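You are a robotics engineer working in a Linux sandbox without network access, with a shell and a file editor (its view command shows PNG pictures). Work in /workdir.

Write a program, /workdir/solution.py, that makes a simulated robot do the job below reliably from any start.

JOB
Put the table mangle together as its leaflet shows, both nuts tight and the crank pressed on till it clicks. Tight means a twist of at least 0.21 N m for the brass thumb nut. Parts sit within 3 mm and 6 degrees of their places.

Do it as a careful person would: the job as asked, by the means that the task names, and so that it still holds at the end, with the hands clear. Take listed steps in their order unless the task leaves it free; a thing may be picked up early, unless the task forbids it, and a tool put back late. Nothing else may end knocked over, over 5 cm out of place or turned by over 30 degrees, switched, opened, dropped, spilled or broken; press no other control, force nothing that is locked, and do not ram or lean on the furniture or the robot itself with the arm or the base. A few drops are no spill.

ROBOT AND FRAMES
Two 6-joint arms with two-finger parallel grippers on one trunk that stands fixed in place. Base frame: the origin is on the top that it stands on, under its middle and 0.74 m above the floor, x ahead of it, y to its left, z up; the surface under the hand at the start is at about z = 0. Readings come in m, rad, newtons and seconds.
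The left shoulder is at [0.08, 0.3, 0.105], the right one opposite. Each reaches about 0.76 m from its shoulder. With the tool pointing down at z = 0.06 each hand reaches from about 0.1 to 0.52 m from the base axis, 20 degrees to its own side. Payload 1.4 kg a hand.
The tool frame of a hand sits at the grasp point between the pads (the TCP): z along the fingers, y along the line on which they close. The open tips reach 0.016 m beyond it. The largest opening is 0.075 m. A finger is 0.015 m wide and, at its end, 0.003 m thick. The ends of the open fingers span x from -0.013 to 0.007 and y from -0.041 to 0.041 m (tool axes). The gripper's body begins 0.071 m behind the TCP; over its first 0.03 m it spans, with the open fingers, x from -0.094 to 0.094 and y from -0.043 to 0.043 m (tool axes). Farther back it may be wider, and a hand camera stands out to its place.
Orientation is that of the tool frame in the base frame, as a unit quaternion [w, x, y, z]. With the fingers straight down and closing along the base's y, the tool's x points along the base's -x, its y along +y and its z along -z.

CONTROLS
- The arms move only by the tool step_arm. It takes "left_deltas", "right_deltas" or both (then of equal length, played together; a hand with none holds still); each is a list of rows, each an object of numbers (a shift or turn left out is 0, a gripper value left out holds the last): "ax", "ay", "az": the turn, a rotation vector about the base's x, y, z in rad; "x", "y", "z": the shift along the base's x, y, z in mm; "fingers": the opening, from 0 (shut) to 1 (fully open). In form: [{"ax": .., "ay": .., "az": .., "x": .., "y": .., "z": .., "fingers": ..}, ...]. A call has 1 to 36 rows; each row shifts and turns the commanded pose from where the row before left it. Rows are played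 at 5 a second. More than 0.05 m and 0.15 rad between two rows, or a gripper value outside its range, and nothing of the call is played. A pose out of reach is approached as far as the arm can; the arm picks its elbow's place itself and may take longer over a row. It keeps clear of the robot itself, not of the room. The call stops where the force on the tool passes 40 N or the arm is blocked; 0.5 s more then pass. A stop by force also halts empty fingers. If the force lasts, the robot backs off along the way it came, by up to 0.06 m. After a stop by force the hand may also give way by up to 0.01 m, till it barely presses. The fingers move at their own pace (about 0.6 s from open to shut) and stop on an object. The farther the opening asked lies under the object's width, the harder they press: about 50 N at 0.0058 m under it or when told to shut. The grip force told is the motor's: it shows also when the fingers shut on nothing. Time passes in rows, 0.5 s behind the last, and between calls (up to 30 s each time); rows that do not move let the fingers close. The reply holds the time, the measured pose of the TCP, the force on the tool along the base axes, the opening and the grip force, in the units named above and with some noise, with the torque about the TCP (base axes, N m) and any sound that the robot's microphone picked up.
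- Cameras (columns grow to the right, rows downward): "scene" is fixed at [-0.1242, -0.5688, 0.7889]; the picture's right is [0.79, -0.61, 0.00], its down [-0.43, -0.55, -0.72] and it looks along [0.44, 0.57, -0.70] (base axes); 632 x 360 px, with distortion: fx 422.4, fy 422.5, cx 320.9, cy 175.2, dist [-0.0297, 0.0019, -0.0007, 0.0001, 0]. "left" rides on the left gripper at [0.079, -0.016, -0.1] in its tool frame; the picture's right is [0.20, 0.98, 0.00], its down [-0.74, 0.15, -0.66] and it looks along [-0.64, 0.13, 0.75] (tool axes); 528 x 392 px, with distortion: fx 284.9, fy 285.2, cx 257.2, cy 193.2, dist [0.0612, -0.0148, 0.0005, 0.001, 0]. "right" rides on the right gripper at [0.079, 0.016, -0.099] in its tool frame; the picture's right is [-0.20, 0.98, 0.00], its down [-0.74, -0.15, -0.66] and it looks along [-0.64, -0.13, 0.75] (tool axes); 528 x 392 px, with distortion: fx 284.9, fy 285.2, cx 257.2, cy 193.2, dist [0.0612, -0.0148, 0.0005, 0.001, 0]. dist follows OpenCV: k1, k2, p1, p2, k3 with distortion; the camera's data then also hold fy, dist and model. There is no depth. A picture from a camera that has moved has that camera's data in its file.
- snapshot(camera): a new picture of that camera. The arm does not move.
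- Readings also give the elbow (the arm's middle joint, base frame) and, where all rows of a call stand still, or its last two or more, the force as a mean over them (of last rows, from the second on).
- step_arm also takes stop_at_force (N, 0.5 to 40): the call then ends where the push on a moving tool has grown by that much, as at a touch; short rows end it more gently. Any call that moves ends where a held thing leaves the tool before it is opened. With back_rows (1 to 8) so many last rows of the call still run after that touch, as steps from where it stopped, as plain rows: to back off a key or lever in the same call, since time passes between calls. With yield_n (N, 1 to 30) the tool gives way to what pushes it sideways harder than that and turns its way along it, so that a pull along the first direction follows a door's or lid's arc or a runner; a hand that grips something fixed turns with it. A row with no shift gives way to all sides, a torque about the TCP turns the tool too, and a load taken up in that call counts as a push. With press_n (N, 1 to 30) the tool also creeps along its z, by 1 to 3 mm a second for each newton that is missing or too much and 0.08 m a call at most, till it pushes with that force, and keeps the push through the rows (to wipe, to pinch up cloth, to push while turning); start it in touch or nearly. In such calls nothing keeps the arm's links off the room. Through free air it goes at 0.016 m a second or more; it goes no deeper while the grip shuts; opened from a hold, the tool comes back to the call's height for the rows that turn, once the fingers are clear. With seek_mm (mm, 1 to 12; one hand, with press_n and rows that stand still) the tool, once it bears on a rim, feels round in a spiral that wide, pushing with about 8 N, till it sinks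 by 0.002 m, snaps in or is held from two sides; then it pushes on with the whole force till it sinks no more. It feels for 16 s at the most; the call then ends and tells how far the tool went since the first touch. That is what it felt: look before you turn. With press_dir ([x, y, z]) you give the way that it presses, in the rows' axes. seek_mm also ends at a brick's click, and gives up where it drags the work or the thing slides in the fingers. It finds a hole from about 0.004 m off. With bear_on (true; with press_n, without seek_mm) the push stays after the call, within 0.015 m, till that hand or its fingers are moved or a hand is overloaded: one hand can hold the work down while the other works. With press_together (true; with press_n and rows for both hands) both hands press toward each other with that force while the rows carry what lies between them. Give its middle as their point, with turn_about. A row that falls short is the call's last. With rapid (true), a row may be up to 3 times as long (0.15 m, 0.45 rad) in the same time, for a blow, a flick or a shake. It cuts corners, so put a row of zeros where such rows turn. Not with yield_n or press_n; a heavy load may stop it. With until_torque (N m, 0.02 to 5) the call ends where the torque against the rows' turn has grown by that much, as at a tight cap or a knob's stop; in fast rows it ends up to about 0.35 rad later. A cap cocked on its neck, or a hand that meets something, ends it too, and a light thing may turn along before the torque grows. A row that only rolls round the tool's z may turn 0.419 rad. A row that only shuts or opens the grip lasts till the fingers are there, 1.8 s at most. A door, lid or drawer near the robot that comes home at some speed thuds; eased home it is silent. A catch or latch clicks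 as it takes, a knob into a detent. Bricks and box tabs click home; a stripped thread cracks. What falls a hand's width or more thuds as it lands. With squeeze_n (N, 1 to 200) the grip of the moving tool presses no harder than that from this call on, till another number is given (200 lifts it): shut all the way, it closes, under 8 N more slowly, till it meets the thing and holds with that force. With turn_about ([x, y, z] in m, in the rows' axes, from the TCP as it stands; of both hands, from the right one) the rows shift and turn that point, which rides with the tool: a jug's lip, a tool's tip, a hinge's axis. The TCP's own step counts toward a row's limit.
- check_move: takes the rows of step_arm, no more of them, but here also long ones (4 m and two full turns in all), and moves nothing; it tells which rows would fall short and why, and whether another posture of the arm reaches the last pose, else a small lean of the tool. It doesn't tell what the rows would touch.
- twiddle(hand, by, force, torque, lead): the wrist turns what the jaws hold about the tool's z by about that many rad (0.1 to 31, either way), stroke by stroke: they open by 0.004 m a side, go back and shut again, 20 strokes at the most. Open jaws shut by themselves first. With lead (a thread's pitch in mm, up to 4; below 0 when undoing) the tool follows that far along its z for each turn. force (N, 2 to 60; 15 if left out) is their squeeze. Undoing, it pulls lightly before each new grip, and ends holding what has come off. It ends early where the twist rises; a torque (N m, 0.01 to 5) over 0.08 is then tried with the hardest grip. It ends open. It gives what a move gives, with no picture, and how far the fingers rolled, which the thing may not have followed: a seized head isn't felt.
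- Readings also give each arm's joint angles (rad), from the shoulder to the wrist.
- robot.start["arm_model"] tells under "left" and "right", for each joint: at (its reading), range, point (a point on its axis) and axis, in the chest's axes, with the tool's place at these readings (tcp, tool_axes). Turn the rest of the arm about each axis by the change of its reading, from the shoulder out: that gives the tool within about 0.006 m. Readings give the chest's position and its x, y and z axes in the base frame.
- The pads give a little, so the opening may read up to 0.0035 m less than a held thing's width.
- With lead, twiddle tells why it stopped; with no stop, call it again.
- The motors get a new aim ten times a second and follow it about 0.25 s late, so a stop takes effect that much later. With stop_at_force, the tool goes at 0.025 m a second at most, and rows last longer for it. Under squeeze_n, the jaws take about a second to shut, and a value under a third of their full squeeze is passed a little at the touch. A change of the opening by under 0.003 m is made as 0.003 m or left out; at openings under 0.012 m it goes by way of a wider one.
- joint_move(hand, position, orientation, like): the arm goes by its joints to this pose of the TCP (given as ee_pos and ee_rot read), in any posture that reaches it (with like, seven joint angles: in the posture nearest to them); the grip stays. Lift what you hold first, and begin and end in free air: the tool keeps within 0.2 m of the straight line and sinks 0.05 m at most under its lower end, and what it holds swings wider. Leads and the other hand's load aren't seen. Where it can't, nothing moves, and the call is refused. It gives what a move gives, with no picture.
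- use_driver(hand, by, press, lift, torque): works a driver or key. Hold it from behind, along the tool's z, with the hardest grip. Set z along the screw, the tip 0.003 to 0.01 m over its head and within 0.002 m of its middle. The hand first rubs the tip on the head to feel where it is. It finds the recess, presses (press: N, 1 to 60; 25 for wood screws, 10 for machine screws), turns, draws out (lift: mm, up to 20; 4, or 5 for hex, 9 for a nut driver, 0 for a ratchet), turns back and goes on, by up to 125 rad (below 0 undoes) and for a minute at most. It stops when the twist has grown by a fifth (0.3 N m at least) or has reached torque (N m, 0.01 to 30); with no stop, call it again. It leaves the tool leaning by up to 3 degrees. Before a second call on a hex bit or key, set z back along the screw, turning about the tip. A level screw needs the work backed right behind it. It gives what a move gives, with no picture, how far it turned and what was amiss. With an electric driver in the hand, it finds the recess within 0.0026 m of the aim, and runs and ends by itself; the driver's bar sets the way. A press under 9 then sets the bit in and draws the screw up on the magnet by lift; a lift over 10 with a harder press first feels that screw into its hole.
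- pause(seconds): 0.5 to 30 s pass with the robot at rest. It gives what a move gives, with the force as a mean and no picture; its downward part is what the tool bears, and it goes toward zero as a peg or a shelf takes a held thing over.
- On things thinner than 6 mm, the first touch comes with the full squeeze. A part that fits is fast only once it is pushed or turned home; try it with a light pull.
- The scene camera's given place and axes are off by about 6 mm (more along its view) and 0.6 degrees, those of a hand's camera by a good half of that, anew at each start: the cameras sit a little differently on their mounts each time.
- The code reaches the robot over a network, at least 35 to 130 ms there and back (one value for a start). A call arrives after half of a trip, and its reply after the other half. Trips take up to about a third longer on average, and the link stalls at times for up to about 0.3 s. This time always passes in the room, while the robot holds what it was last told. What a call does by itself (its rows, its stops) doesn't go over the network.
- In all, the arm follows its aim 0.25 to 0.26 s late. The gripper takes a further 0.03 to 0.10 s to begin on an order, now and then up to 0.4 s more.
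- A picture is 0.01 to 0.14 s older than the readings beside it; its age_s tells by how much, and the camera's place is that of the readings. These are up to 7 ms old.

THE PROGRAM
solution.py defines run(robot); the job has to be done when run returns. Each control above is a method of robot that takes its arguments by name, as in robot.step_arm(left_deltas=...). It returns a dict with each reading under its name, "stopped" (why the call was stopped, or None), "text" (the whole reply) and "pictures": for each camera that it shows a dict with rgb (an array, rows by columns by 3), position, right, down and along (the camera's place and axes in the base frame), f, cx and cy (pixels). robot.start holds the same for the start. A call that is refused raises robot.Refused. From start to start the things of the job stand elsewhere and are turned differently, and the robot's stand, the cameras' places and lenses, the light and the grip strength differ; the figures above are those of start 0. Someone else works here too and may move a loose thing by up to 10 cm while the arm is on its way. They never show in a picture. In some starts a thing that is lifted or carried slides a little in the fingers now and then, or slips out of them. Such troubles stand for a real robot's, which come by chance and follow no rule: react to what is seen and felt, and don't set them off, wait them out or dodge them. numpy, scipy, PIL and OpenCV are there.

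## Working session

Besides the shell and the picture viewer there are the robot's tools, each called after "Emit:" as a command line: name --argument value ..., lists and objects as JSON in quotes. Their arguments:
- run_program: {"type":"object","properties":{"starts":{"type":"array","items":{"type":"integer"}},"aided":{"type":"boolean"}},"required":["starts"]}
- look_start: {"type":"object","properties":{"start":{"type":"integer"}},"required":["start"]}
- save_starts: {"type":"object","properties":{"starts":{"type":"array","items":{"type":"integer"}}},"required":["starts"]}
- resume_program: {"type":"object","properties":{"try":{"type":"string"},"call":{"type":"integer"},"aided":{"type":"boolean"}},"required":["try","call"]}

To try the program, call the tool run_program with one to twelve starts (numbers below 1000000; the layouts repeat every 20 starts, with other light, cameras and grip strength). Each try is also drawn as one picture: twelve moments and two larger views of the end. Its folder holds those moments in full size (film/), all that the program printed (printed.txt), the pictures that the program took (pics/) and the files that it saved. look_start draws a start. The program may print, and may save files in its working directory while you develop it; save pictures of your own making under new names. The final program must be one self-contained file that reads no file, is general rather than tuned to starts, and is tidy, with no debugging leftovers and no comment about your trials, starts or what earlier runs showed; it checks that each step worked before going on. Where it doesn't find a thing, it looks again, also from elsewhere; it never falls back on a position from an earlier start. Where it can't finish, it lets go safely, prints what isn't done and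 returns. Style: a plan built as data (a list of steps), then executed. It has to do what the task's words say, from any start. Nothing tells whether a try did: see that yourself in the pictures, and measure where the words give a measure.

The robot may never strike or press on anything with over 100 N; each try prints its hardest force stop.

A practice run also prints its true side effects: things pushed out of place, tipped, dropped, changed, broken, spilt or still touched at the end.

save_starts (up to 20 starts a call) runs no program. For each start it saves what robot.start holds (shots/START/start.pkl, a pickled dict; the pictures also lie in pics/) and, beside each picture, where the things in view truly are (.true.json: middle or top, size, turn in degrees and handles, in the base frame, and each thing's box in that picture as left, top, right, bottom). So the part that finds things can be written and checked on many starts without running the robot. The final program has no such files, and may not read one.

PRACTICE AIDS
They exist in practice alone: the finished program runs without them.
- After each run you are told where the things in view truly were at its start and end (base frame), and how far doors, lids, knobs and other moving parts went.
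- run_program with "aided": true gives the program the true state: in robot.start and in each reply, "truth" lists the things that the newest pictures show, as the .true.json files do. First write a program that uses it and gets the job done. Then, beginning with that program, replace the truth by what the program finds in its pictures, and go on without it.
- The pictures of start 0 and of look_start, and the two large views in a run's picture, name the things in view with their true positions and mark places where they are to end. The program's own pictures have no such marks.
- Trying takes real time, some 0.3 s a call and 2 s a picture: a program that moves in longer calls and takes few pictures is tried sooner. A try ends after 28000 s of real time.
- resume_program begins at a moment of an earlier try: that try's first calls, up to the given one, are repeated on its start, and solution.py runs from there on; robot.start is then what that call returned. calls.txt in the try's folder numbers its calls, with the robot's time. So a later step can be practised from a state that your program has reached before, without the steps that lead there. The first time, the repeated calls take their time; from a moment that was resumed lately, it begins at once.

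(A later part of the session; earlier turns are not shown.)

```bash
cd /workdir && cat src/70_robot.py src/85_fastening.py src/90_plan.py
```

```text
# ----------------------------------------------------------------------------
# Moving and looking
# ----------------------------------------------------------------------------

PARKED = {hand: np.array([0.95 * side, -0.45, 1.0, 1.35, 0, 0]) for hand, side in SIDE.items()}
GOOD_FIT, FRAME_FIT, REST_FIT = 0.3, 0.42, 0.38
CLUTTER = 60.0


class Blocked(Trouble):
    """There is no clear way, and nothing has moved."""


class Dropped(Trouble):
    """The part has left the fingers."""


class Station:
    """The robot, and all that is known of the table before it."""

    def __init__(self, robot, kinds):
        self.robot, self.belief = robot, Belief()
        self.arms = {hand: Arm(hand, self.belief, robot.start) for hand in SIDE}
        self.frame, *self.parts = [self.belief.add(Part(kind), np.zeros(6)) for kind in (FRAMES, *kinds)]
        self.things, self.zones, self.soft_zones, self.clicks, self.attempt = [], [], [], 0, 0

    def other(self, arm):
        return self.arms["left" if arm.name == "right" else "right"]

    def space(self, arm, without=(), parked=False, coming=()):
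        """An arm's free space with the other one parked, or as it is and in the postures to come."""
        other = self.other(arm)
        placed = [(thing.solid, thing.placed()) for thing in self.things if thing is not arm.load and thing not in without]
        zones = self.zones + self.soft_zones * (self.attempt < 6)
        return Space(arm, placed, zones, other, PARKED[other.name] if parked else [other.joints, *coming])

    def call(self, control, **arguments):
        reply = getattr(self.robot, control)(**arguments)
        for arm in self.arms.values():
            arm.read(reply)
        self.clicks += "click" in reply["text"] or "snap" in reply["text"]
        return reply

    def play(self, arm, path, fingers=None, free=True, leads=0.0, **options):
        """Go along a path of joint angles; `free` tells that nothing is touched on the way."""
        path = np.atleast_2d(path)
        if (arm.room(path) < -0.35).any():
            raise Trouble("a pose is out of the arm's reach")
        start = arm.joints
        for first in range(0, len(path), 36):
            piece, piece_leads = path[first:first + 36], np.broadcast_to(leads, path.shape)[first:first + 36]
            rows = arm.rows(piece, fingers, piece_leads)
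            if len(piece) > 1:
                arm.link = piece[-2] - arm.offsets
            try:
                reply = self.call("step_arm", **{arm.name + "_deltas": rows}, **options)
            except self.robot.Refused as refusal:
                self.call("pause", seconds=0.5)
                arm.lose_aim()
                raise Trouble(str(refusal)) from None
            if reply["stopped"]:
                arm.aim = link_poses(arm_base(arm.name), arm.motor_joints)[-1]
                raise (Dropped if "left the tool" in reply["stopped"] else Trouble)(reply["stopped"])
            if "out of reach" in reply["text"]:
                arm.lose_aim()
                free = False
        arm.travelled(np.abs(np.diff([start, *path], axis=0)).sum(0).max())
        moved = np.abs(path - start).max(0) * LEVER > 0.2
        if free and moved.any():
            arm.learn_drive(moved)

    def straight(self, arm, tool, step=8.0, **options):
        """Move the tool along a straight line, by so many mm a row."""
        start = arm.placed()
        distance, angle = apart(start, tool)
        count = int(max(distance, 250 * angle) / step) + 1
        self.play(arm, arm.solve(np.array([blend(start, tool, (k + 1) / count) for k in range(count)])), **options)

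    def settle(self, arm, tool, tolerance=0.6, tries=5, loose=Z):
        """Correct what friction leaves of a move, mainly across the loose way; tells how far off the tool still is."""
        for attempt in range(tries + 1):
            error = (arm.placed() - tool)[:3, 3]
            off = math.hypot(np.linalg.norm(error - 0.65 * (error @ loose) * loose), 40 * apart(arm.placed(), tool)[1])
            if off < tolerance or attempt == tries:
                return off
            self.straight(arm, tool)

    def travel(self, arm, joints, fingers=None, space=None):
        """Go through free air to a posture, with the fingers narrowed before or widened after."""
        if fingers is not None and fingers < arm.gap - 3:
            self.set_fingers(arm, fingers)
        space, load = space or self.space(arm), arm.burden
        route = next(filter(None, (space.route(arm.joints, joints, arm.gap, load, margin) for margin in (16, 8, 4))), None)
        if route is None:
            raise Blocked("no clear way")
        self.play(arm, joint_path(arm, arm.joints, route, 1.0 if load is None else 0.6))
        tool = link_poses(arm.parent.local, joints)[-1]
        if self.settle(arm, tool, 2.5, 2) > (6 if arm.room(joints) > 0.03 else 10):
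            arm.lose_aim()
        if self.settle(arm, tool, 6, 2) > 12:
            raise Trouble("the arm did not get where it was sent")
        if fingers is not None and fingers > arm.gap + 3:
            self.set_fingers(arm, fingers)

    def park(self, arm):
        if np.abs(arm.joints - PARKED[arm.name]).max() > 0.15:
            self.travel(arm, PARKED[arm.name])

    def set_fingers(self, arm, gap, **options):
        """Open or shut the fingers, and give them more time if they have neither got there nor met anything."""
        gap = float(np.clip(gap, 0, FULL_GAP))
        reply = self.call("step_arm", **{arm.name + "_deltas": [{"fingers": gap / FULL_GAP}, {}]}, **options)
        if abs(arm.gap - gap) > 3 and reply[arm.name + "_grip_force"] < 4:
            self.call("pause", seconds=0.8)

    def snapshot(self, arm):
        picture = self.robot.snapshot(camera=arm.name)["pictures"][arm.name]
        arm.gains.append(whitening(picture))
        shot = Shot(picture, np.median(arm.gains, 0))
        arm.follow(solve_joints(arm_base(arm.name), shot.read @ inverse(camera_mount(arm.name))))
        return shot

    def in_sight(self, arm, without=None):
        """The solids that can hide something from an arm's camera, with their poses in it."""
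        back, other = inverse(arm.camera.placed()), self.other(arm)
        solids = [(body.solid, body) for body in (arm, other, *self.things) if body is not without]
        return [(solid, back @ body.placed()) for solid, body in (*solids, (OWN_PALM, arm), (WRIST, other))]

    def suppose(self, part, parent, pose, sigma):
        self.belief.assume(part, parent, pose)
        self.belief.widen(part, part.wobble(sigma))

    def measure(self, arm, shot, body):
        """Fit a body to a picture and, if it is there, learn from that. Tells whether it was."""
        pose, slope = relative(arm.camera, body), self.belief.slope(arm.camera, body)
        extents, spans, rough = body.solid.extents, body.solid.spans, 0.2 if body is self.frame or body is arm else 0.6
        line = pose[:3, :3].T @ apply(pose, body.solid.marks.mean(0))
        noise = np.diag(np.square([0.2] * 3 + list(rough * 1.3 / spans)))
        noise[:3, :3] += np.outer(line, line) * (rough / np.median(extents)) ** 2
        prior = slope @ self.belief.covariance @ slope.T + noise + np.diag(np.square([0.4] * 3 + list(0.4 / spans)))
        least, fair = (FRAME_FIT, 0.48) if body is self.frame else (GOOD_FIT, 0.58)
        others = self.in_sight(arm, body)
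        fit = best_fit(shot, body.solid, pose, prior, others, least + 0.1)
        if body is not arm and fit.support < fair and fit.count >= FEW_EDGES:
            wide = best_fit(shot, body.solid, pose, prior + body.straying(), others, fair + 0.1)
            if wide.support > max(fit.support + 0.15, 0.5) and wide.support * wide.count > max(20, 1.25 * fit.support * fit.count):
                fit, prior = wide, prior + body.straying()
                self.belief.widen(body, body.straying())
                self.strayed(body, wide)
        self.noted(arm, shot, body, pose, fit)
        if fit.support < least or fit.count < FEW_EDGES:
            return False
        soften = np.linalg.inv(np.eye(6) + 0.5 * fit.information @ noise)
        evidence = (fit.information + np.linalg.inv(prior)) @ fit.values
        self.belief.learn(slope, 0.5 * soften @ fit.information, 0.5 * soften @ evidence)
        return True

    def look(self, arm, *bodies):
        """Take a picture and measure the frame and the bodies in it; tells whether all of these were there."""
        shot = self.snapshot(arm)
        if self.frame not in bodies:
            self.measure(arm, shot, self.frame)
        return all([self.measure(arm, shot, body) for body in bodies])

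    def take_view(self, arm, joints, points, worth, hiding, coming=()):
        """Go to the best of some postures for seeing points; worth(rows, eyes, shown) rates some of them."""
        cameras, other = link_poses(arm.parent.local, joints)[-1] @ arm.camera.local, self.other(arm)
        backs = np.linalg.inv(cameras)
        seen = apply(backs, points)
        shown = unhidden(arm.name, seen)

        def ranked(rows):
            effort = 0.05 * np.abs(joints[rows] - arm.joints).sum(1)
            return rows[np.argsort(effort - worth(rows, cameras[rows, :3, 3], shown[rows]))]

        solids = [(thing.solid, thing.placed()) for thing in (*hiding, other)] + [(WRIST, other.placed())]
        space, order, clear = self.space(arm, coming=coming), ranked(np.arange(len(joints))), []
        for first in range(0, len(order), 80):
            batch = order[first:first + 80]
            clear += list(batch[space.clearance(joints[batch], FULL_GAP, floor=CLUTTER) > 18][:7])
            if len(clear) > 50:
                break
        for k in clear:
            shown[k] &= unblocked([(solid, backs[k] @ pose) for solid, pose in solids], seen[k])
        for k in ranked(np.array(clear, int))[:6]:
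            with suppress(Blocked):
                self.travel(arm, joints[k], FULL_GAP, space)
                return True
        return False

    def view(self, arm, body, unlike=(), coming=(), overhead=False):
        """Take the camera to where it learns most about a body, in a posture unlike the given ones."""
        pose, marks = body.placed(), body.solid.marks
        doubt, middle = self.belief.doubt(None if body is self.frame else self.frame, body), apply(pose, marks.mean(0))
        joints = viewpoints(arm, middle, (160, 210, 270, 340))
        novelty = np.zeros(len(joints))
        if len(unlike):
            novelty = np.linalg.norm((joints[:, None] - unlike) * (1.5, 1, 1, 1, 1, 0.5), axis=2).min(1).clip(0, 1.4)

        def worth(rows, eyes, shown):
            steepness = np.minimum(unit(eyes - middle)[:, 2], 0.8)
            return (2 * sharpness(doubt, marks, apply(inverse(pose), eyes), shown) + 0.8 * novelty[rows]
                    + 2 * shown.mean(1) + 6 * overhead * (steepness + shown.mean(1)))

        hiding = [thing for thing in self.things if thing is not body]
        return self.take_view(arm, joints, apply(pose, marks), worth, hiding, coming)

    def inspect(self, arm, body, unlike=()):
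        """Look at a body from a good place; tells whether it was there."""
        return self.view(arm, body, unlike) and self.look(arm, body)

    def calibrate_camera(self, arm):
        """Find how the camera sits on its mount from the fingers in its pictures."""
        for gap in (25, 50, FULL_GAP):
            self.set_fingers(arm, gap)
            self.measure(arm, self.snapshot(arm), arm)

    def calibrate_arms(self):
        """Find each arm's errors from the frame, seen with the wrist in unlike postures."""
        for arm in self.arms.values():
            self.park(self.other(arm))
            taken, good = [arm.joints], 0
            while good < 5:
                good += self.inspect(arm, self.frame, taken)
                taken.append(arm.joints)
                if len(taken) > 12:
                    raise Trouble("the frame cannot be made out")


# ----------------------------------------------------------------------------
# Screwing nuts down and pressing the crank on
# ----------------------------------------------------------------------------

NUT_PINCH = 14.0
FINGERTIP = np.array([4.0, 0, 13.5])
NUT_GAP, LIGHT_SQUEEZE, FIRM_SQUEEZE = 40.0, 12.0, 30.0
TIGHT_TWIST = 0.25
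BACKING, HARDEST_PUSH = 12.0, 36.0
BEARING_STEP = 5 * DEG
Stroke = namedtuple("Stroke", "worth arm tool start sweep")


class Assembler(Fitter):
    def best_stroke(self, nut, seat):
        """The longest clockwise sweep that a hand can make round a stud at all the nut's heights, or the next best."""
        bearings = np.arange(0, -2 * math.pi, -BEARING_STEP)
        turns = np.array([turn(Z, bearing) for bearing in bearings])
        axes = [self.frame.placed() @ seat.pose @ shift(z=height) for height in (TIGHT_Z - THREAD_Z, 5)]
        strokes = []
        for arm in self.arms.values():
            space = self.space(arm, (nut,), parked=True)
            for tilt in np.arange(-70, 71, 10) * DEG:
                tool = shift(z=NUT_PINCH) @ turn(Y, math.pi + tilt) @ shift(z=-PAD)
                joints = np.array([arm.solve(axis @ turns @ tool) for axis in axes])
                good = (arm.room(joints).min(0) > 0.08) & (np.abs(joints[..., 4]).max(0) < 1.15)
                if good.any():
                    good[good] = space.clearance(joints[:, good].reshape(-1, 6), 40).reshape(2, -1).min(0) > 2.5
                for first in np.flatnonzero(good & ~np.roll(good, 1)):
                    sweep = (np.roll(good, -first).argmin() - 1) * BEARING_STEP
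                    spare = max(0.0, sweep - 2.6) / 2
                    strokes.append(Stroke(min(sweep, 2.6) - 0.3 * abs(tilt), arm, tool, bearings[first] - spare, sweep - 2 * spare))
        if not strokes:
            raise Trouble("the nut is out of reach")
        return sorted(strokes, key=lambda stroke: -stroke.worth)[self.attempt // 2 % len(strokes)]

    def on_nut(self, nut, seat, stroke, bearing, lift=0.0):
        height = relative(self.frame, nut)[2, 3] + lift
        return self.frame.placed() @ shift(*seat.pose[:2, 3], height) @ turn(Z, bearing) @ stroke.tool

    def twist(self, arm, nut):
        """The torque against a clockwise turn of the nut, in N m."""
        lever = (arm.placed() - nut.placed())[:3, 3] / 1000
        return arm.torque[2] + np.cross(lever, arm.force)[2]

    def sweep(self, nut, seat, stroke, start, end, lift, **options):
        tools = [self.on_nut(nut, seat, stroke, bearing, lift) for bearing in spread(start, end, 0.12)[1:]]
        if tools:
            self.play(stroke.arm, stroke.arm.solve(np.array(tools)), **options)

    def tighten(self, seat):
        """Run a nut down its stud stroke by stroke, and turn it firmly till it stands the twist."""
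        nut = next(part for part in self.parts if part.seat is seat)
        stroke = self.best_stroke(nut, seat)
        arm, end = stroke.arm, stroke.start - stroke.sweep
        way_in = max(np.linspace(stroke.start, end, 9), key=lambda bearing: arm.room(arm.solve(self.on_nut(nut, seat, stroke, bearing, 30))))
        self.park(self.other(arm))
        self.travel(arm, arm.solve(self.on_nut(nut, seat, stroke, way_in, 30)), NUT_GAP)
        arm.escape = arm.placed()
        self.look(arm, nut)
        self.straight(arm, self.on_nut(nut, seat, stroke, way_in), 4)
        self.sweep(nut, seat, stroke, way_in, stroke.start, 0)
        free, squeeze, tight = [0.1], LIGHT_SQUEEZE, False
        for count in range(int(14 * math.pi / stroke.sweep) + 14):
            self.belief.widen(nut, nut.wobble(sigmas((0, 0, 0.4), 0)))
            self.look(arm, nut)
            self.settle(arm, self.on_nut(nut, seat, stroke, stroke.start), 0.8, 3)
            height = relative(self.frame, nut)[2, 3]
            if height < TIGHT_Z + 0.7 or count * stroke.sweep > 13 * math.pi:
                squeeze = min(max(FIRM_SQUEEZE, squeeze + 2), 45)
            self.set_fingers(arm, 0, squeeze_n=squeeze)
            if abs(arm.gap - 27.2) > 2.5:
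                raise Trouble("the fingers did not close on the nut as they should")
            marks, twists = np.linspace(stroke.start, end, 3 if squeeze == LIGHT_SQUEEZE else 9), []
            for last, bearing in zip(marks, marks[1:]):
                self.sweep(nut, seat, stroke, last, bearing, -1.5, free=False)
                twists.append(self.twist(arm, nut))
                tight = squeeze > LIGHT_SQUEEZE and twists[-1] > np.median(free) + TIGHT_TWIST
                if tight:
                    break
            self.note('k%d z %.1f sq %d twist %s' % (count, height, squeeze, np.round(twists, 2)), arm, arm.placed())
            free += twists * (squeeze == LIGHT_SQUEEZE)
            self.set_fingers(arm, NUT_GAP)
            if tight:
                break
            self.sweep(nut, seat, stroke, bearing, stroke.start, 0)
        self.look(arm, nut)
        self.straight(arm, self.on_nut(nut, seat, stroke, bearing, 10))
        self.sweep(nut, seat, stroke, bearing, way_in, 10)
        self.straight(arm, arm.escape)
        arm.escape = None
        if not tight or relative(self.frame, nut)[2, 3] > TIGHT_Z + 2.5:
            raise Trouble("the nut is not down and tight")

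    def best_poke(self, arm, point, way):
        """The tool's pose for pushing at a point along a way with the shut fingertips."""
        level = shift(*point)
        level[:3, :3] = np.array([*across(way), way]).T
        tools = np.array([level @ turn(Z, bearing) @ turn(X, lean) @ turn(Z, roll) @ shift(*-FINGERTIP)
                          for bearing in np.arange(0, 360, 20) * DEG for lean in np.arange(5, 56, 10) * DEG
                          for roll in np.arange(0, 360, 20) * DEG])
        joints = np.array([arm.solve(shift(*-back * way) @ tools) for back in (8, 30, -12)])
        rows = np.flatnonzero(arm.room(joints).min(0) > 0.12)
        leads = np.array([arm.lead(joints[0, row], 30 * way, FINGERTIP) for row in rows]).reshape(-1, 6)
        costs = np.linalg.norm(leads, axis=1) + (arm.room(joints[0, rows] + leads) < 0.05)
        rows, costs = rows[np.argsort(costs)[:80]], np.sort(costs)[:80]
        clear = self.space(arm, parked=True).clearance(joints[:2, rows].reshape(-1, 6), 0).reshape(2, -1).min(0) > 2.5
        if not clear.any():
            raise Blocked("no way to push there")
        return tools[rows[clear][0]]

    def touch(self, arm, body, point, way):
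        """Set the shut fingertips against a point of a body; returns the tool's pose there."""
        tool = self.best_poke(arm, apply(body.placed(), point), way)
        self.travel(arm, arm.solve(shift(*-30 * way) @ tool), 0)
        arm.escape = arm.placed()
        for back in (14, 6):
            self.look(arm, body)
            tool = shift(*apply(body.placed(), point) - apply(tool, FINGERTIP)) @ tool
            self.settle(arm, shift(*-back * way) @ tool, loose=way)
        self.straight(arm, tool, 2, free=False)
        return tool

    def push(self, arm, tool, way, start, end):
        """Change the force of fingertips that rest on something, in N."""
        joints = arm.solve(tool)
        leads = np.array([arm.lead(joints, force * way, FINGERTIP) for force in np.linspace(start, end, 5)[1:]])
        self.play(arm, [joints] * len(leads), free=False, leads=leads)

    def press_crank(self, seat):
        """Press the crank on till it clicks, while the other hand holds the frame against the push."""
        crank, way = next(part for part in self.parts if part.seat is seat), self.frame.placed()[:3, 1]
        left, right, backing = self.arms["left"], self.arms["right"], None
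        if self.clicks:
            return
        self.park(right)
        with suppress(Blocked):
            backing = self.touch(left, self.frame, (-20, 135.6, 90), -way)
        if backing is None:
            self.park(left)
        tool = aim = self.touch(right, crank, -24 * Y, way)
        if backing is not None:
            self.push(left, backing, -way, 0, BACKING)
            self.note('back', left, backing)
        for force in spread(0, HARDEST_PUSH, 4)[1:]:
            self.push(right, aim, way, force - 4, force)
            self.note('push %d' % force, right, tool)
            off = apply(right.placed() - tool, FINGERTIP)
            if self.clicks or off @ way > 14:
                break
            aim = shift(*-0.7 * (off - (off @ way) * way)) @ aim
        self.push(right, tool, way, force, 0)
        if backing is not None:
            self.push(left, backing, -way, BACKING, 0)
        self.recover(False)
        self.belief.widen(self.frame, self.frame.straying())
        self.belief.widen(crank, crank.wobble(seated_doubt(seat)))
        self.look(right, crank)
        self.save_rel('pressed', crank)
        if not self.clicks:
            raise Trouble("the crank has not clicked")


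# ----------------------------------------------------------------------------
# The plan
# ----------------------------------------------------------------------------

ATTEMPTS = 10
RIGHT, LEFT, FRONT, REAR = -1, 1, -1, 1
Step = namedtuple("Step", "title action arguments", defaults=((),))


def fitting(title, kind, seat):
    return Step("fit the " + title, Assembler.fit, (kind, seat))


def build_plan():
    """The steps in the leaflet's order."""
    nuts, crank = {"right": nut_seat(RIGHT), "left": nut_seat(LEFT)}, crank_seat()
    return [
        Step("fold the arms back", Assembler.fold_arms),
        Step("find the frame", Assembler.find_frame),
        Step("take the measure of the arms", Assembler.calibrate_arms),
        Step("find the parts", Assembler.survey),
        fitting("right bearing", BEARINGS, bearing_seat(RIGHT)),
        fitting("left bearing", BEARINGS, bearing_seat(LEFT)),
        fitting("wooden roller", WOOD_ROLLERS, roller_seat(WOOD_Z)),
        fitting("rubber roller", RUBBER_ROLLERS, roller_seat(RUBBER_Z)),
        fitting("right pressure block", BLOCKS, block_seat(RIGHT)),
        fitting("left pressure block", BLOCKS, block_seat(LEFT)),
        fitting("right spring", SPRINGS, spring_seat(RIGHT)),
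        fitting("left spring", SPRINGS, spring_seat(LEFT)),
        fitting("top beam", BEAMS, beam_seat()),
        *[fitting(side + " nut", NUTS, seat) for side, seat in nuts.items()],
        *[Step(f"tighten the {side} nut", Assembler.tighten, (seat,)) for side, seat in nuts.items()],
        fitting("front feed board", BOARDS, board_seat(FRONT)),
        fitting("rear feed board", BOARDS, board_seat(REAR)),
        fitting("crank", CRANKS, crank),
        Step("press the crank on", Assembler.press_crank, (crank,)),
    ]


def carry_out(assembler, step):
    """Try a step till it has worked; tells whether it did."""
    dropped = None
    for attempt in range(ATTEMPTS):
        assembler.attempt = attempt
        try:
            if dropped is not None:
                assembler.recover(dropped)
            step.action(assembler, *step.arguments)
            return True
        except (Trouble, ValueError, np.linalg.LinAlgError) as trouble:
            print(f"{step.title}: {trouble}")
            dropped = isinstance(trouble, Dropped)
    with suppress(Trouble):
        assembler.recover(dropped)
    return False


def run(robot):
    plan = build_plan()
    assembler = Assembler(robot, [step.arguments[0] for step in plan if step.action is Assembler.fit])
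    while plan and carry_out(assembler, plan[0]):
        plan.pop(0)
    carry_out(assembler, Step("take the hands away", Assembler.withdraw))
    print("Not done: " + "; ".join(step.title for step in plan) if plan else "The mangle is put together.")
```

```bash
cd /workdir && cat dev/feas.py dev/fake.py dev/final.py dev/mk.sh dev/harness.py dev/main.py
```

```text
exec(open('/workdir/dev/fake.py').read())
STEPS=[('bR',BEARINGS,bearing_seat(-1)),('bL',BEARINGS,bearing_seat(1)),('wood',WOOD_ROLLERS,roller_seat(WOOD_Z)),('rub',RUBBER_ROLLERS,roller_seat(RUBBER_Z)),('pR',BLOCKS,block_seat(-1)),('pL',BLOCKS,block_seat(1)),
 ('sR',SPRINGS,spring_seat(-1)),('sL',SPRINGS,spring_seat(1)),('beam',BEAMS,beam_seat()),('nR',NUTS,nut_seat(-1)),('nL',NUTS,nut_seat(1)),('fF',BOARDS,board_seat(-1)),('fB',BOARDS,board_seat(1)),('crank',CRANKS,crank_seat())]
only=sys.argv[2].split(',') if len(sys.argv)>2 else None
for s in eval(sys.argv[1]):
    j=offline(s)
    if s>=20:
        for a in j.arms.values(): a.error[:6]=np.random.default_rng(s+len(a.name)*1000).normal(size=6)*OFFSET_SIGMA
    for name,kind,seat in STEPS:
        parts=[t for t in j.things if getattr(t,'kind',None) is kind and t.seat is None]
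        if not parts: continue
        part=parts[0];t=time.time()
        if not only or name in only:
          try:
            j.plan_moves(part,seat);rel=as_motion(inverse(j.frame.placed()@seat.pose)@kind.nearest(j.last_place.pose,j.frame.placed()@seat.pose))[4]/DEG
            rel=rel if kind is not CRANKS else j.last_place.attitude
            print('%2d %-5s %.1fs'%(s,name,time.time()-t),j.last_plan,'att %.0f'%rel,flush=True)
          except Trouble as e: print('%2d %-5s NO'%(s,name),flush=True)
        part.local=j.frame.placed()@seat.pose;part.seat=seat
exec(open('/workdir/dev/lib.py').read());import os;os.chdir('/tmp');exec(open('/workdir/dev/harness.py').read());os.chdir('/workdir')
class FakeRobot:
    Refused=RuntimeError;n=0;clock=0
    def __init__(s,start): s.start=pickle.load(open(f'/workdir/shots/{start%20}/start.pkl','rb'))
class Off(Dev,Assembler):
    def travel(s,arm,joints,*a,**k): arm.link=joints-arm.offsets
def offline(start):
    j=Off(FakeRobot(start),PARTS);j.from_truth(start)
    for a in j.arms.values(): a.link=PARKED[a.name].copy()
    return j
# builds the self-contained solution.py: the modules without the development hooks
import glob,re,sys
s=''.join(open(f).read() for f in sorted(glob.glob('/workdir/src/[0-9]*.py')))
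s=re.sub(r'(?m)^ *(for [^\n]*: )?self\.(note|noted|planned|save_rel|strayed|matched|tried)\(.*\n','',s)
out=sys.argv[1] if sys.argv[1:] else '/workdir/solution.py'
open(out,'w').write(s);compile(s,out,'exec');print(len(s.split('\n')),'lines')
#!/bin/bash
# mk.sh 'python overrides' : build solution.py from the modules + harness + dev/main.py
cd /workdir; (cat src/[0-9]*.py dev/harness.py dev/main.py; echo "$1") > solution.py; python3 -m py_compile solution.py

# ---- development harness ----
import pickle,os,time,json,glob,traceback,types
np.set_printoptions(precision=2,suppress=True,linewidth=170)
LOG=open('log.txt','w')
def log(*a): print(*a,file=LOG,flush=True)
exec(open('/workdir/dev/truth.py').read())
class Counted:
    def __init__(s,robot,n=0): s.robot,s.n,s.start,s.Refused,s.clock,s.last=robot,n,robot.start,robot.Refused,0,None
    def __getattr__(s,name):
        def f(**kw):
            r=getattr(s.robot,name)(**kw);s.n+=1;s.clock=r.get('clock',s.clock);s.last=r
            extra=[l for l in r['text'].split('\n') if not l.startswith(('left_','right_','clock','chest','taken','left joints','right joints'))]
            if extra and name!='check_move': log('   #%d t%.0f'%(s.n,s.clock),'SAYS',extra)
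            return r
        return f
def short(T): v=as_motion(T);return '%s %s'%(np.round(v[:3],1),np.round(v[3:]/DEG,1))
class Dev:
    def note(s,tag,arm,tool):
        a=arm.placed();log('  #%d t%.0f'%(s.robot.n,s.robot.clock),tag,arm.name,'off',np.round(a[:3,3]-tool[:3,3],1),np.round(Rotation.from_matrix(a[:3,:3]@tool[:3,:3].T).as_rotvec()/DEG,1),'F',arm.force,'gap %.1f W %.2f'%(arm.gap,arm.weight))
    def save_rel(s,tag,part): log('  REL',tag,part.name,short(relative(s.frame,part)))
    def play(s,arm,path,*a,**k):
        super().play(arm,path,*a,**k);q=np.atleast_2d(path)[-1];T=link_poses(arm.parent.local,q)[-1]
        log('      play #%d'%s.robot.n,arm.name[0],len(np.atleast_2d(path)),'off',np.round(arm.placed()[:3,3]-T[:3,3],1),'dq',(arm.joints-q)/DEG,'push',arm.push.astype(int),'c',arm.bias/DEG,'w',arm.band/DEG,'F',arm.force,'W %.2f'%arm.weight)
        with open('stiff.txt','a') as f: print(arm.name,*solve_joints(arm_base(arm.name),arm.aim),*arm.motors(s.robot.last),*arm.force,*arm.torque,file=f)
    def set_fingers(s,arm,gap,**k):
        n=s.robot.n;super().set_fingers(arm,gap,**k);log('      fingers #%d'%s.robot.n,arm.name[0],'to %.0f: %.1f'%(gap,arm.gap),k,s.robot.last[arm.name+'_grip_force'],'LATE'*(s.robot.n>n+1))
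    def snapshot(s,arm):
        shot=super().snapshot(arm);shot.n=s.robot.n;shot.pic=s.robot.last['pictures'][arm.name];shot.pic['gains']=np.median(arm.gains,0);return shot
    def noted(s,arm,shot,body,before,fit):
        if fit.count:
            log('    #%d'%shot.n,arm.name[0],body.name,'sup %.2f n %d'%(fit.support,fit.count),'fit',short(motion(fit.values)),'d %.0f'%np.linalg.norm(before[:3,3]))
            os.makedirs('fits',exist_ok=True)
            sid=lambda so:([k for k,v in globals().items() if v is so]+[float(2*so.pieces[0].corners[0,1]+1.6) if isinstance(so.pieces[0],Hull) else 0])[0]
            pickle.dump(dict(solid=sid(body.solid),before=before,pose=before@motion(fit.values),others=[(sid(so),T) for so,T in s.in_sight(arm,body)],sup=fit.support,camera=arm.camera.placed(),hand=arm.name),open('fits/%d_%s.pkl'%(shot.n,body.name.split()[-1]),'wb'))
            if not os.path.exists('fits/%d.pic'%shot.n): pickle.dump(shot.pic,open('fits/%d.pic'%shot.n,'wb'))
    def report(s):
        log('   laundry',[z.corners[:12].mean(0) for z in s.soft_zones])
        for t in s.things: log('   thing',t.name,short(relative(s.frame,t)) if getattr(t,'seat',None) else short(t.placed()))
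        for a in s.arms.values(): log('   arm',a.name,a.error[:6]/DEG,short(inverse(arm_base(a.name))@a.parent.local),'mount',short(inverse(camera_mount(a.name))@a.camera.local))
    def save(s,tag):
        names={id(v):k for k,v in globals().items() if isinstance(v,(Solid,Kind,type)) and (not isinstance(v,type) or v.__module__==Arm.__module__ or v in(Attitude,Grasp,Hold,Errand))};names.update({id(st.arguments[-1]):k for k,st in enumerate(PLAN) if st.arguments})
        class P(pickle.Pickler):
            def persistent_id(p,o): return 'robot' if o is s.robot else names.get(id(o))
        with open('ck_%s.pkl'%tag,'wb') as f: P(f).dump((s.robot.n,s.__dict__))
        log('CHECKPOINT',tag,'call',s.robot.n,'t %.0f'%s.robot.clock)
    def restore(s,path):
        class U(pickle.Unpickler):
            def persistent_load(u,k): return s.robot if k=='robot' else PLAN[k].arguments[-1] if isinstance(k,int) else globals()[k]
        n,d=U(open(path,'rb')).load();s.__dict__.update(d);s.robot.n=n
        for p in [s.frame,*s.parts]: p.__dict__.setdefault('upset',False)
        for a in s.arms.values(): a.__dict__.setdefault('gains',[])
        s.__dict__.setdefault('soft_zones',[]);s.uneven=[u[:2] for u in s.uneven];s.attempt=0;s.finds=s.finds if isinstance(s.finds,dict) else {}
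    def from_truth(s,start):
        F,parts=layout(start);s.zones=[leaflet_zone(F)];s.soft_zones=[laundry_zone([Shot(s.robot.start['pictures']['scene'],1.0)])];s.suppose(s.frame,None,F,sigmas((1,1,.05),(.02,.02,.7)));s.things=[s.frame]
        for k,T in parts:
            p=[p for p in s.parts if p.kind is k and p not in s.things][0];s.suppose(p,None,T,sigmas((2,2,1),(.3,.3,2)));s.things.append(p)
        a,b=[t.local for t in s.things[1:] if t.kind.axis[1]];R=a.copy();R[:3,3]=(a[:3,3]+b[:3,3])/2*(1,1,0);s.rest.local=R;s.things.append(s.rest)
    def strayed(s,body,fit): log('    STRAYED',body.name,'%.2f'%fit.support,short(motion(fit.values)))
    def matched(s,kind,rest,pose,full,contrast):
        if full>.4: log('       match',kind.name,rest,short(pose),'full %.2f contrast %.2f'%(full,contrast))
    def tried(s,kind,pose,support,bonus): log('       tried',kind.name,short(pose),'sup %.2f bonus %.2f'%(support,bonus))
    def picture(s,arm,shot,*a):
        if hasattr(shot,'n') and not os.path.exists('scans/%d_0.pkl'%shot.n):
            os.makedirs('scans',exist_ok=True)
            pickle.dump(dict(pic=shot.pic,hand=arm.name,camera=arm.camera.placed(),link={h:a.link for h,a in s.arms.items()},arms={h:(a.error,a.parent.local,a.camera.local,a.gap) for h,a in s.arms.items()},things=[(t.name,t.placed()) for t in s.things if t not in a]),open('scans/%d_0.pkl'%shot.n,'wb'))
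        return super().picture(arm,shot,*a)
    def sightings(s,pic,*a):
        t=time.process_time();r=super().sightings(pic,*a)
        log('   SIGHT #%d'%getattr(pic.shot,'n',0),'%.1fs'%(time.process_time()-t),[(x.kind.name,'%.2f'%x.worth,tuple(int(v) for v in x.pose[:3,3])) for x in r]);return r
    def agreed_poses(s,pics,part,*a):
        t=time.process_time();r=super().agreed_poses(pics,part,*a)
        log('   AGREED',[getattr(p.shot,'n',0) for p in pics],part.name,'%.1fs'%(time.process_time()-t),[short(x) for x in r]);return r
    def against_truth(s,start):
        F,parts=layout(start);G=min((s.frame.placed(),s.frame.placed()@turn(Z,math.pi)),key=lambda T:apart(T,F)[1]);out=['frame %.0f/%.1f'%(apart(G,F)[0],apart(G,F)[1]/DEG)]
        for p in s.parts:
            if p not in s.things: out.append('MISSING '+p.name);continue
            if p.seat: continue
            P=F@inverse(G)@p.placed();e=[apart(P,p.kind.nearest(T,P)) for k,T in parts if k is p.kind]
            d,a=min(e) if e else (0,0);log('   TRUTH',p.name,'%.1f %.1f'%(d,a/DEG),short(P))
            if d>6 or a>8*DEG: out.append('%s %.0f/%.0f'%(p.name,d,a/DEG))
        return out
PLAN=build_plan();PARTS=[st.arguments[0] for st in PLAN if st.action is Assembler.fit]
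def start_number(): return int(os.getcwd().split('start')[-1].split('_')[0])
def _planned(s,cost,grasps,stops,count,poses,pick,place):
    tilt=lambda h:'held' if h.pose is None else '%.0f/%.2f'%(np.degrees(np.arccos(-(h.pose@h.grasp.tool)[2,2])),h.arm.room(h.joints).min())
    s.last_plan='%.1f %s %s w%.0f pick %s seat %s'%(cost,''.join('LR'[g//count] for g in grasps),[tuple(int(v) for v in poses[k][:3,3]) for k in stops],place.grasp.width,tilt(pick),tilt(place));s.last_place=place;log('  PLAN',s.last_plan)
Dev.planned=_planned
class J(Dev,Assembler): pass
def run(robot):
    j=J(Counted(robot),PARTS) if not RESUME else J.__new__(J);first=0
    if RESUME: j.robot=Counted(robot);j.restore(RESUME[0]);first=RESUME[1];PATCH(j)
    import builtins
    def say(*a): log('TROUBLE #%d'%j.robot.n,*a,'\n',traceback.format_exc(limit=-3));builtins.print('#%d'%j.robot.n,*a)
    globals()['print']=lambda *a,**k:builtins.print(*a,**k) if k else say(*a)
    try:
        for k,step in enumerate(PLAN[:LAST]):
            if k<first: continue
            log('STEP',k,step.title,'#%d t%.0f'%(j.robot.n,j.robot.clock))
            if not carry_out(j,step): builtins.print('FAILED',step.title);break
            j.save(str(k+1))
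            if k==3: r=j.against_truth(start_number());log(r);builtins.print(*r,sep='; ')
        else: builtins.print('DONE')
        carry_out(j,Step('withdraw',Assembler.withdraw))
    except Exception: log(traceback.format_exc());builtins.print('CRASH',traceback.format_exc(limit=-1))
    j.report()
RESUME=None;LAST=99
def PATCH(j): pass
```

```bash
cd /workdir && cat src/40_arm.py src/50_belief.py
```

```text
# ----------------------------------------------------------------------------
# The arm: kinematics and shape. Joints: base, shoulder, elbow, pitch, yaw, roll.
# ----------------------------------------------------------------------------

SIDE = {"left": 1, "right": -1}
UPPER, FORE, BEND = 264.0, math.hypot(245, 60), math.atan2(60, 245)
LINKS = np.array([(0, 0, 0), (20, 0, 105), (0, 0, UPPER), (-60, 0, 245), (0, 0, 74), (0, 0, 0), (44, 0, 166.4)])
AXES = (2, 1, 1, 1, 0, 2)
LOWEST = np.array([-2.58, -1.535, BEND + 0.22, -1.535, -1.535, -2.059])
HIGHEST = np.array([2.58, 2.059, 3.054, 1.535, 1.535, 2.059])
FULL_GAP, TIP = 75.0, 15.0


def arm_base(hand):
    return shift(60, 300 * SIDE[hand], 0)


def camera_mount(hand):
    mount = shift(79.2, -16 * SIDE[hand], -99.6)
    mount[:3, :3] = Rotation.from_euler("xyz", [-41.107, 0, 90 - 11.7 * SIDE[hand]], degrees=True).as_matrix()
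    return mount


def link_poses(base, joints):
    """The poses of the six links and of the tool, for one set of joint angles or a stack of them."""
    joints = np.asarray(joints, float)
    cos, sin = np.cos(joints), np.sin(joints)
    pose, poses = base, []
    for k, axis in enumerate(AXES):
        i, j = (axis + 1) % 3, (axis + 2) % 3
        step = np.tile(shift(*LINKS[k]), joints.shape[:-1] + (1, 1))
        step[..., i, i] = step[..., j, j] = cos[..., k]
        step[..., j, i], step[..., i, j] = sin[..., k], -sin[..., k]
        pose = pose @ step
        poses.append(pose)
    return poses + [pose @ shift(*LINKS[6])]


def solve_joints(base, tool):
    """Joint angles for a tool pose or a stack of them; nan where the arm is too short."""
    tool = inverse(base) @ tool
    wrist = tool[..., :3, 3] - tool[..., :3, :3] @ LINKS[6]
    swing = np.arctan2(wrist[..., 1], wrist[..., 0])
    cos, sin = np.cos(swing)[..., None], np.sin(swing)[..., None]
    out, side = cos * tool[..., 0, :] + sin * tool[..., 1, :], cos * tool[..., 1, :] - sin * tool[..., 0, :]
    pitch = np.arctan2(out[..., 2], tool[..., 2, 2]) % (2 * math.pi)
    far = np.hypot(wrist[..., 0], wrist[..., 1]) - LINKS[1, 0] - LINKS[4, 2] * np.sin(pitch)
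    high = wrist[..., 2] - LINKS[1, 2] - LINKS[4, 2] * np.cos(pitch)
    cosine = (far ** 2 + high ** 2 - UPPER ** 2 - FORE ** 2) / (2 * UPPER * FORE)
    elbow = np.arccos(np.where(np.abs(cosine) < 1, cosine, np.nan))
    shoulder = np.arctan2(far, high) - np.arctan2(FORE * np.sin(elbow), UPPER + FORE * np.cos(elbow))
    return np.stack([swing, shoulder, elbow + BEND, pitch - shoulder - elbow - BEND,
                     -np.arcsin(np.clip(side[..., 2], -1, 1)), np.arctan2(side[..., 0], side[..., 1])], -1)


def joint_room(joints):
    """How far the joints are from their limits, the stretched arm and the wrist's dead point."""
    room = np.minimum(joints - LOWEST, HIGHEST - joints).min(-1)
    room = np.minimum(room, np.minimum(0.8 * (joints[..., 2] - BEND - 0.36), 1.4 - np.abs(joints[..., 4])))
    return np.nan_to_num(room, nan=-9.0)


def finger_pieces(side, gap):
    def section(z, near, outer):
        part = (9.8 - z) / 66.8
        return [(x, y, z) for x in (near, -6 - 62 * part) for y in (-0.8 + 3.9 * part, outer)]

    tip = [(x, y, z) for x, z in ((7.9, 13.2), (-6, 9.8)) for y in (-0.8, 2.4)]
    knee, root = section(-13, 7.7, 7.2), section(-55.1, 7.9, 24.5)
    foot = [(x, y, -64) for x in (7.9, -68) for y in (4.1, 24.5)]
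    return [Hull((np.array(corners) + gap / 2 * Y) * (1, side, 1), "grey") for corners in (tip + knee, knee + root + foot)]


@lru_cache(maxsize=None)
def fingers_solid(gap):
    return Solid(finger_pieces(1, gap) + finger_pieces(-1, gap), 2.5)


OWN_PALM = Solid([box((-94, 12), (-75, 75), (-110, -62), "grey")], 50)
WRIST = Solid([box((-96, 12), (-45, 45), (-95, -62), "grey"), Rod((-44, 0, -95), (-44, 0, -200), 36, "grey"),
               Rod((-15, 0, -114), (100, 0, -108), 22, "grey")], 50)


def finger_balls():
    """Balls (x, y, z, radius) that fill the finger whose pad lies at y = 0."""
    balls = []
    for z, far, radius in ((13, -8, 2), (9.5, -11, 2), (5.5, -14, 2.3), (1, -17, 2.7), (-5, -22, 3.2), (-12, -28, 3.8),
                           (-21, -36, 5.5), (-32, -50, 8), (-45, -76, 10.5), (-59, -98, 13.5)):
        balls += [(x, radius, z, radius) for x in spread(far + radius, 8 - radius, 1.7 * radius)]
    return np.array(balls)


def ball_row(start, end, radius):
    count = int(np.linalg.norm(np.subtract(end, start)) / radius) + 2
    return [(*point, radius) for point in np.linspace(start, end, count)]


FINGER_BALLS = finger_balls()
LINK_BALLS = {
    1: np.array(ball_row((0, 0, 110), (0, 0, 215), 36) + [(0, 0, UPPER, 48)]),
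    2: np.array(ball_row((-60, 0, 40), (-60, 0, 245), 33) + [(-55, 0, 30, 44)]),
    3: np.array(ball_row((0, 0, 0), (-45, 0, 40), 36) + [(-66, 0, 74, 42)]),
    5: np.array(ball_row((0, 0, 0), (0, 0, 60), 36)),
}
BASE_BALLS = np.array(ball_row((0, 0, 20), (0, 0, 70), 44) + [(20, y, 105, 38) for y in (-14, 14)])


@lru_cache(maxsize=None)
def hand_balls(hand, gap):
    palm = [(x, y, -80, 13) for x in spread(-83, -1, 21) for y in spread(-31, 31, 23)]
    camera = camera_mount(hand)
    bracket = ball_row((-15, 0, -116), camera[:3, 3] - 14 * camera[:3, 2], 11) + [(*apply(camera, -12 * Z), 19)]
    fingers = [(FINGER_BALLS + (0, gap / 2, 0, 0)) * (1, s, 1, 1) for s in BOTH]
    return np.vstack([*fingers, palm, bracket])


# ----------------------------------------------------------------------------
# What is believed: one Kalman filter over the arms' errors and the things' poses
# ----------------------------------------------------------------------------

def sigmas(millimetres, degrees):
    return np.r_[np.ones(3) * millimetres, np.ones(3) * degrees * DEG]


class Body:
    """Something with a pose on a parent: the table (None), an arm or another body."""

    def __init__(self, name, solid, local, parent=None):
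        self.name, self.solid, self.local, self.parent = name, solid, local, parent
        self.slots = None

    def placed(self, change=None):
        pose = self.local if change is None else self.local @ motion(change[self.slots])
        return pose if self.parent is None else self.parent.placed(change) @ pose

    def correct(self, change):
        self.local = self.local @ motion(change)


def lineage(body):
    return [] if body is None else [body] + lineage(body.parent)


def relative(a, b, change=None):
    return b.placed(change) if a is None else inverse(a.placed(change)) @ b.placed(change)


class Belief:
    def __init__(self):
        self.bodies, self.covariance = [], np.zeros((0, 0))

    def add(self, body, sigma):
        known = len(self.covariance)
        body.slots = np.arange(known, known + len(sigma))
        self.bodies.append(body)
        self.covariance = np.pad(self.covariance, (0, len(sigma)))
        self.loosen(body.slots, sigma)
        return body

    def loosen(self, slots, sigma, keep=1.0):
        """Keep a share of the present errors and add new ones."""
        self.covariance[slots] *= keep
        self.covariance[:, slots] *= keep
        self.covariance[slots, slots] += np.square(sigma)

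    def assume(self, body, parent, local):
        """Take a body to be exactly at a pose on a parent."""
        body.parent, body.local = parent, local
        self.loosen(body.slots, np.zeros(6), keep=0.0)

    def widen(self, body, covariance):
        self.covariance[np.ix_(body.slots, body.slots)] += covariance

    def slope(self, a, b):
        """How the pose of b, seen from a, changes with each error."""
        size = len(self.covariance)
        slope, back = np.zeros((6, size)), inverse(relative(a, b))
        for body in set(lineage(a)) ^ set(lineage(b)):
            for slot in body.slots:
                step = back @ relative(a, b, 1e-6 * (np.arange(size) == slot))
                slope[:, slot] = 1e6 * np.r_[step[:3, 3], step[2, 1], step[0, 2], step[1, 0]]
        return slope

    def doubt(self, a, b):
        slope = self.slope(a, b)
        return slope @ self.covariance @ slope.T

    def learn(self, slope, information, evidence):
        """Take in a measurement of slope @ errors, given in information form."""
        cross = self.covariance @ slope.T
        gain = cross @ np.linalg.inv(np.eye(len(slope)) + information @ slope @ cross)
        change = gain @ evidence
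        self.covariance = self.covariance - gain @ information @ cross.T
        self.covariance = (self.covariance + self.covariance.T) / 2
        for body in self.bodies:
            body.correct(change[body.slots])


# ----------------------------------------------------------------------------
# Driving an arm whose joints are springs with friction
# ----------------------------------------------------------------------------

OFFSET_SIGMA = np.array([0.8, 0.9, 0.8, 2.8, 1.5, 3.5]) * DEG
TOOL_SIGMA = 5.0
SLACK_SIGMA = np.array([0.07, 0.05, 0.05, 0.09, 0.12, 0.09]) * DEG
BACKLASH = np.array([0.13, 0, 0, 0, 0.02, 0.04]) * DEG
FRICTION = np.array([0.15, 0.33, 0.2, 0.27, 0.24, 0.22]) * DEG
STIFFNESS = np.array([80.0, 80, 80, 10, 10, 10]) * 1000
AIM_SIGMA = sigmas(0.5, 0.08)
LEVER = np.array([450.0, 450, 350, 250, 170, 100])


class Trouble(Exception):
    """Something did not go as planned."""


class Arm:
    """An arm, and as a body of the belief its tool frame.

    Joint angles are the true ones; only `aim` and `link` are in the motors' terms.
    """

    def __init__(self, hand, belief, reading):
        self.name, self.belief = hand, belief
        self.load = self.grasp = self.escape = None
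        self.parent = belief.add(Body("base", None, arm_base(hand)), sigmas((14, 9, 7), (0.35, 0.65, 0.5)))
        self.error = np.zeros(12)
        belief.add(self, np.r_[OFFSET_SIGMA, SLACK_SIGMA])
        self.camera = belief.add(Body("camera", None, camera_mount(hand), self), sigmas((2.5, 2.5, 3.5), 0.25))
        self.link = self.motors(reading)
        self.aim, self.push = link_poses(arm_base(hand), self.link)[-1], np.zeros(6)
        self.bias, self.band, self.weight, self.weighs_at = np.zeros(6), FRICTION.copy(), 0.0, np.zeros(3)
        self.drive_doubt = np.diag(np.square(np.r_[np.full(6, 0.2 * DEG), 0.3 * FRICTION, 0]))
        self.gap, self.gains = FULL_GAP, []
        self.read(reading)
        belief.learn(belief.slope(None, self)[:3], np.eye(3) / TOOL_SIGMA ** 2, np.zeros(3))

    @property
    def offsets(self):
        return self.error[:6] + self.error[6:]

    @property
    def joints(self):
        return self.link + self.offsets

    @property
    def solid(self):
        return fingers_solid(round(self.gap, 1))

    @property
    def burden(self):
        """Points on the load, in the tool's frame."""
        return None if self.load is None else apply(self.load.local, self.load.kind.load)

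    def placed(self, change=None):
        extra = 0 if change is None else change[self.slots[:6]] + change[self.slots[6:]]
        return link_poses(self.parent.placed(change), self.joints + extra)[-1]

    def correct(self, change):
        self.error = self.error + change

    def solve(self, tool):
        return solve_joints(self.parent.local, tool)

    def room(self, joints):
        return joint_room(joints - self.offsets)

    def motors(self, reading):
        w, x, y, z = reading[self.name + "_ee_rot"]
        pose = shift(*1000 * np.array(reading[self.name + "_ee_pos"]))
        pose[:3, :3] = Rotation.from_quat([x, y, z, w]).as_matrix()
        return solve_joints(arm_base(self.name), pose)

    def read(self, reading):
        self.follow(self.motors(reading))
        self.gap = 1000 * reading[self.name + "_finger_gap"]
        self.force = np.array(reading[self.name + "_ft_force"])
        self.torque = np.array(reading[self.name + "_wrist_torque"])

    def follow(self, motors):
        self.motor_joints = np.where(np.isfinite(motors), motors, self.link)
        self.link = np.clip(self.link, self.motor_joints - BACKLASH, self.motor_joints + BACKLASH)

    def lead(self, joints, force, point):
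        """How far the joints' aims must lead for the tool to exert a force at one of its points."""
        poses = link_poses(self.parent.local, joints)
        levers = apply(poses[-1], point) - np.array([pose[:3, 3] for pose in poses[:6]])
        return (np.cross(levers, force) * [pose[:3, axis] for pose, axis in zip(poses, AXES)]).sum(1) / STIFFNESS

    def bear(self, weight, point):
        self.weight, self.weighs_at = weight, point
        self.drive_doubt[12] = self.drive_doubt[:, 12] = 0
        self.drive_doubt[12, 12] = (0.25 * weight) ** 2

    def rows(self, path, fingers, leads):
        """The rows for a path of joint angles; each joint is led by what friction and loads hold back."""
        rows, last = [], self.joints
        for joints, lead in zip(path, np.broadcast_to(leads, path.shape)):
            moving = np.abs(joints - last) * LEVER > 0.2
            self.push = np.where(moving, np.sign(joints - last), self.push)
            last = np.where(moving, joints, last)
            lead = lead + self.bias + self.push * self.band + self.lead(joints, self.weight * Z, self.weighs_at)
            aim = link_poses(arm_base(self.name), np.clip(joints - self.offsets + lead, LOWEST, HIGHEST))[-1]
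            step = np.round((aim - self.aim)[:3, 3], 1)
            spin = np.round(Rotation.from_matrix(aim[:3, :3] @ self.aim[:3, :3].T).as_rotvec(), 3)
            self.aim[:3, 3] += step
            self.aim[:3, :3] = turn(spin)[:3, :3] @ self.aim[:3, :3]
            rows.append(dict(zip(("x", "y", "z", "ax", "ay", "az"), map(float, [*step, *spin]))))
            if fingers is not None:
                rows[-1]["fingers"] = float(np.clip(fingers / FULL_GAP, 0, 1))
        return rows

    def lose_aim(self):
        """A move has fallen short, so that the robot's aim is known only from where the arm rests."""
        self.bias = np.clip(self.bias, -0.3 * DEG, 0.3 * DEG)
        lead = self.bias + self.push * self.band + self.lead(self.joints, self.weight * Z, self.weighs_at)
        self.aim = link_poses(arm_base(self.name), self.motor_joints + lead)[-1]
        self.drive_doubt[:6, :6] += np.diag(FRICTION ** 2)

    def travelled(self, distance):
        """After a move the small errors are partly new."""
        keep = 0.99 * math.exp(-distance / 0.3)
        self.error[6:] *= keep
        self.belief.loosen(self.slots[6:], SLACK_SIGMA * math.sqrt(1 - keep ** 2), keep)
        drift = (0.012 + 0.08 * (1 - keep)) * DEG
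        self.drive_doubt += np.diag(np.square(np.r_[np.full(6, drift), 0.015 * FRICTION, 0]))

    def learn_drive(self, moved):
        """A joint that was moved in free air rests on an edge of its friction band."""
        base = arm_base(self.name)
        command = solve_joints(base, self.aim)
        scatter = np.array([solve_joints(base, self.aim @ motion(step)) - command for step in np.diag(AIM_SIGMA)])[:, moved]
        slope = np.c_[np.eye(6), np.diag(self.push), self.lead(self.joints, Z, self.weighs_at)][moved]
        surprise = (command - self.motor_joints)[moved] - slope @ np.r_[self.bias, self.band, self.weight]
        cross = self.drive_doubt @ slope.T
        trust = np.linalg.inv(slope @ cross + scatter.T @ scatter + (0.06 * DEG) ** 2 * np.eye(len(slope)))
        if np.isfinite(trust).all():
            gain = cross @ trust / max(1.0, math.sqrt(surprise @ trust @ surprise) / 4)
            change = gain @ surprise
            self.bias, self.weight = np.clip(self.bias + change[:6], -2 * DEG, 2 * DEG), self.weight + change[12]
            self.band = np.clip(self.band + change[6:12], 0.2 * FRICTION, 3 * FRICTION)
            self.drive_doubt -= (gain @ cross.T + cross @ gain.T) / 2
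```

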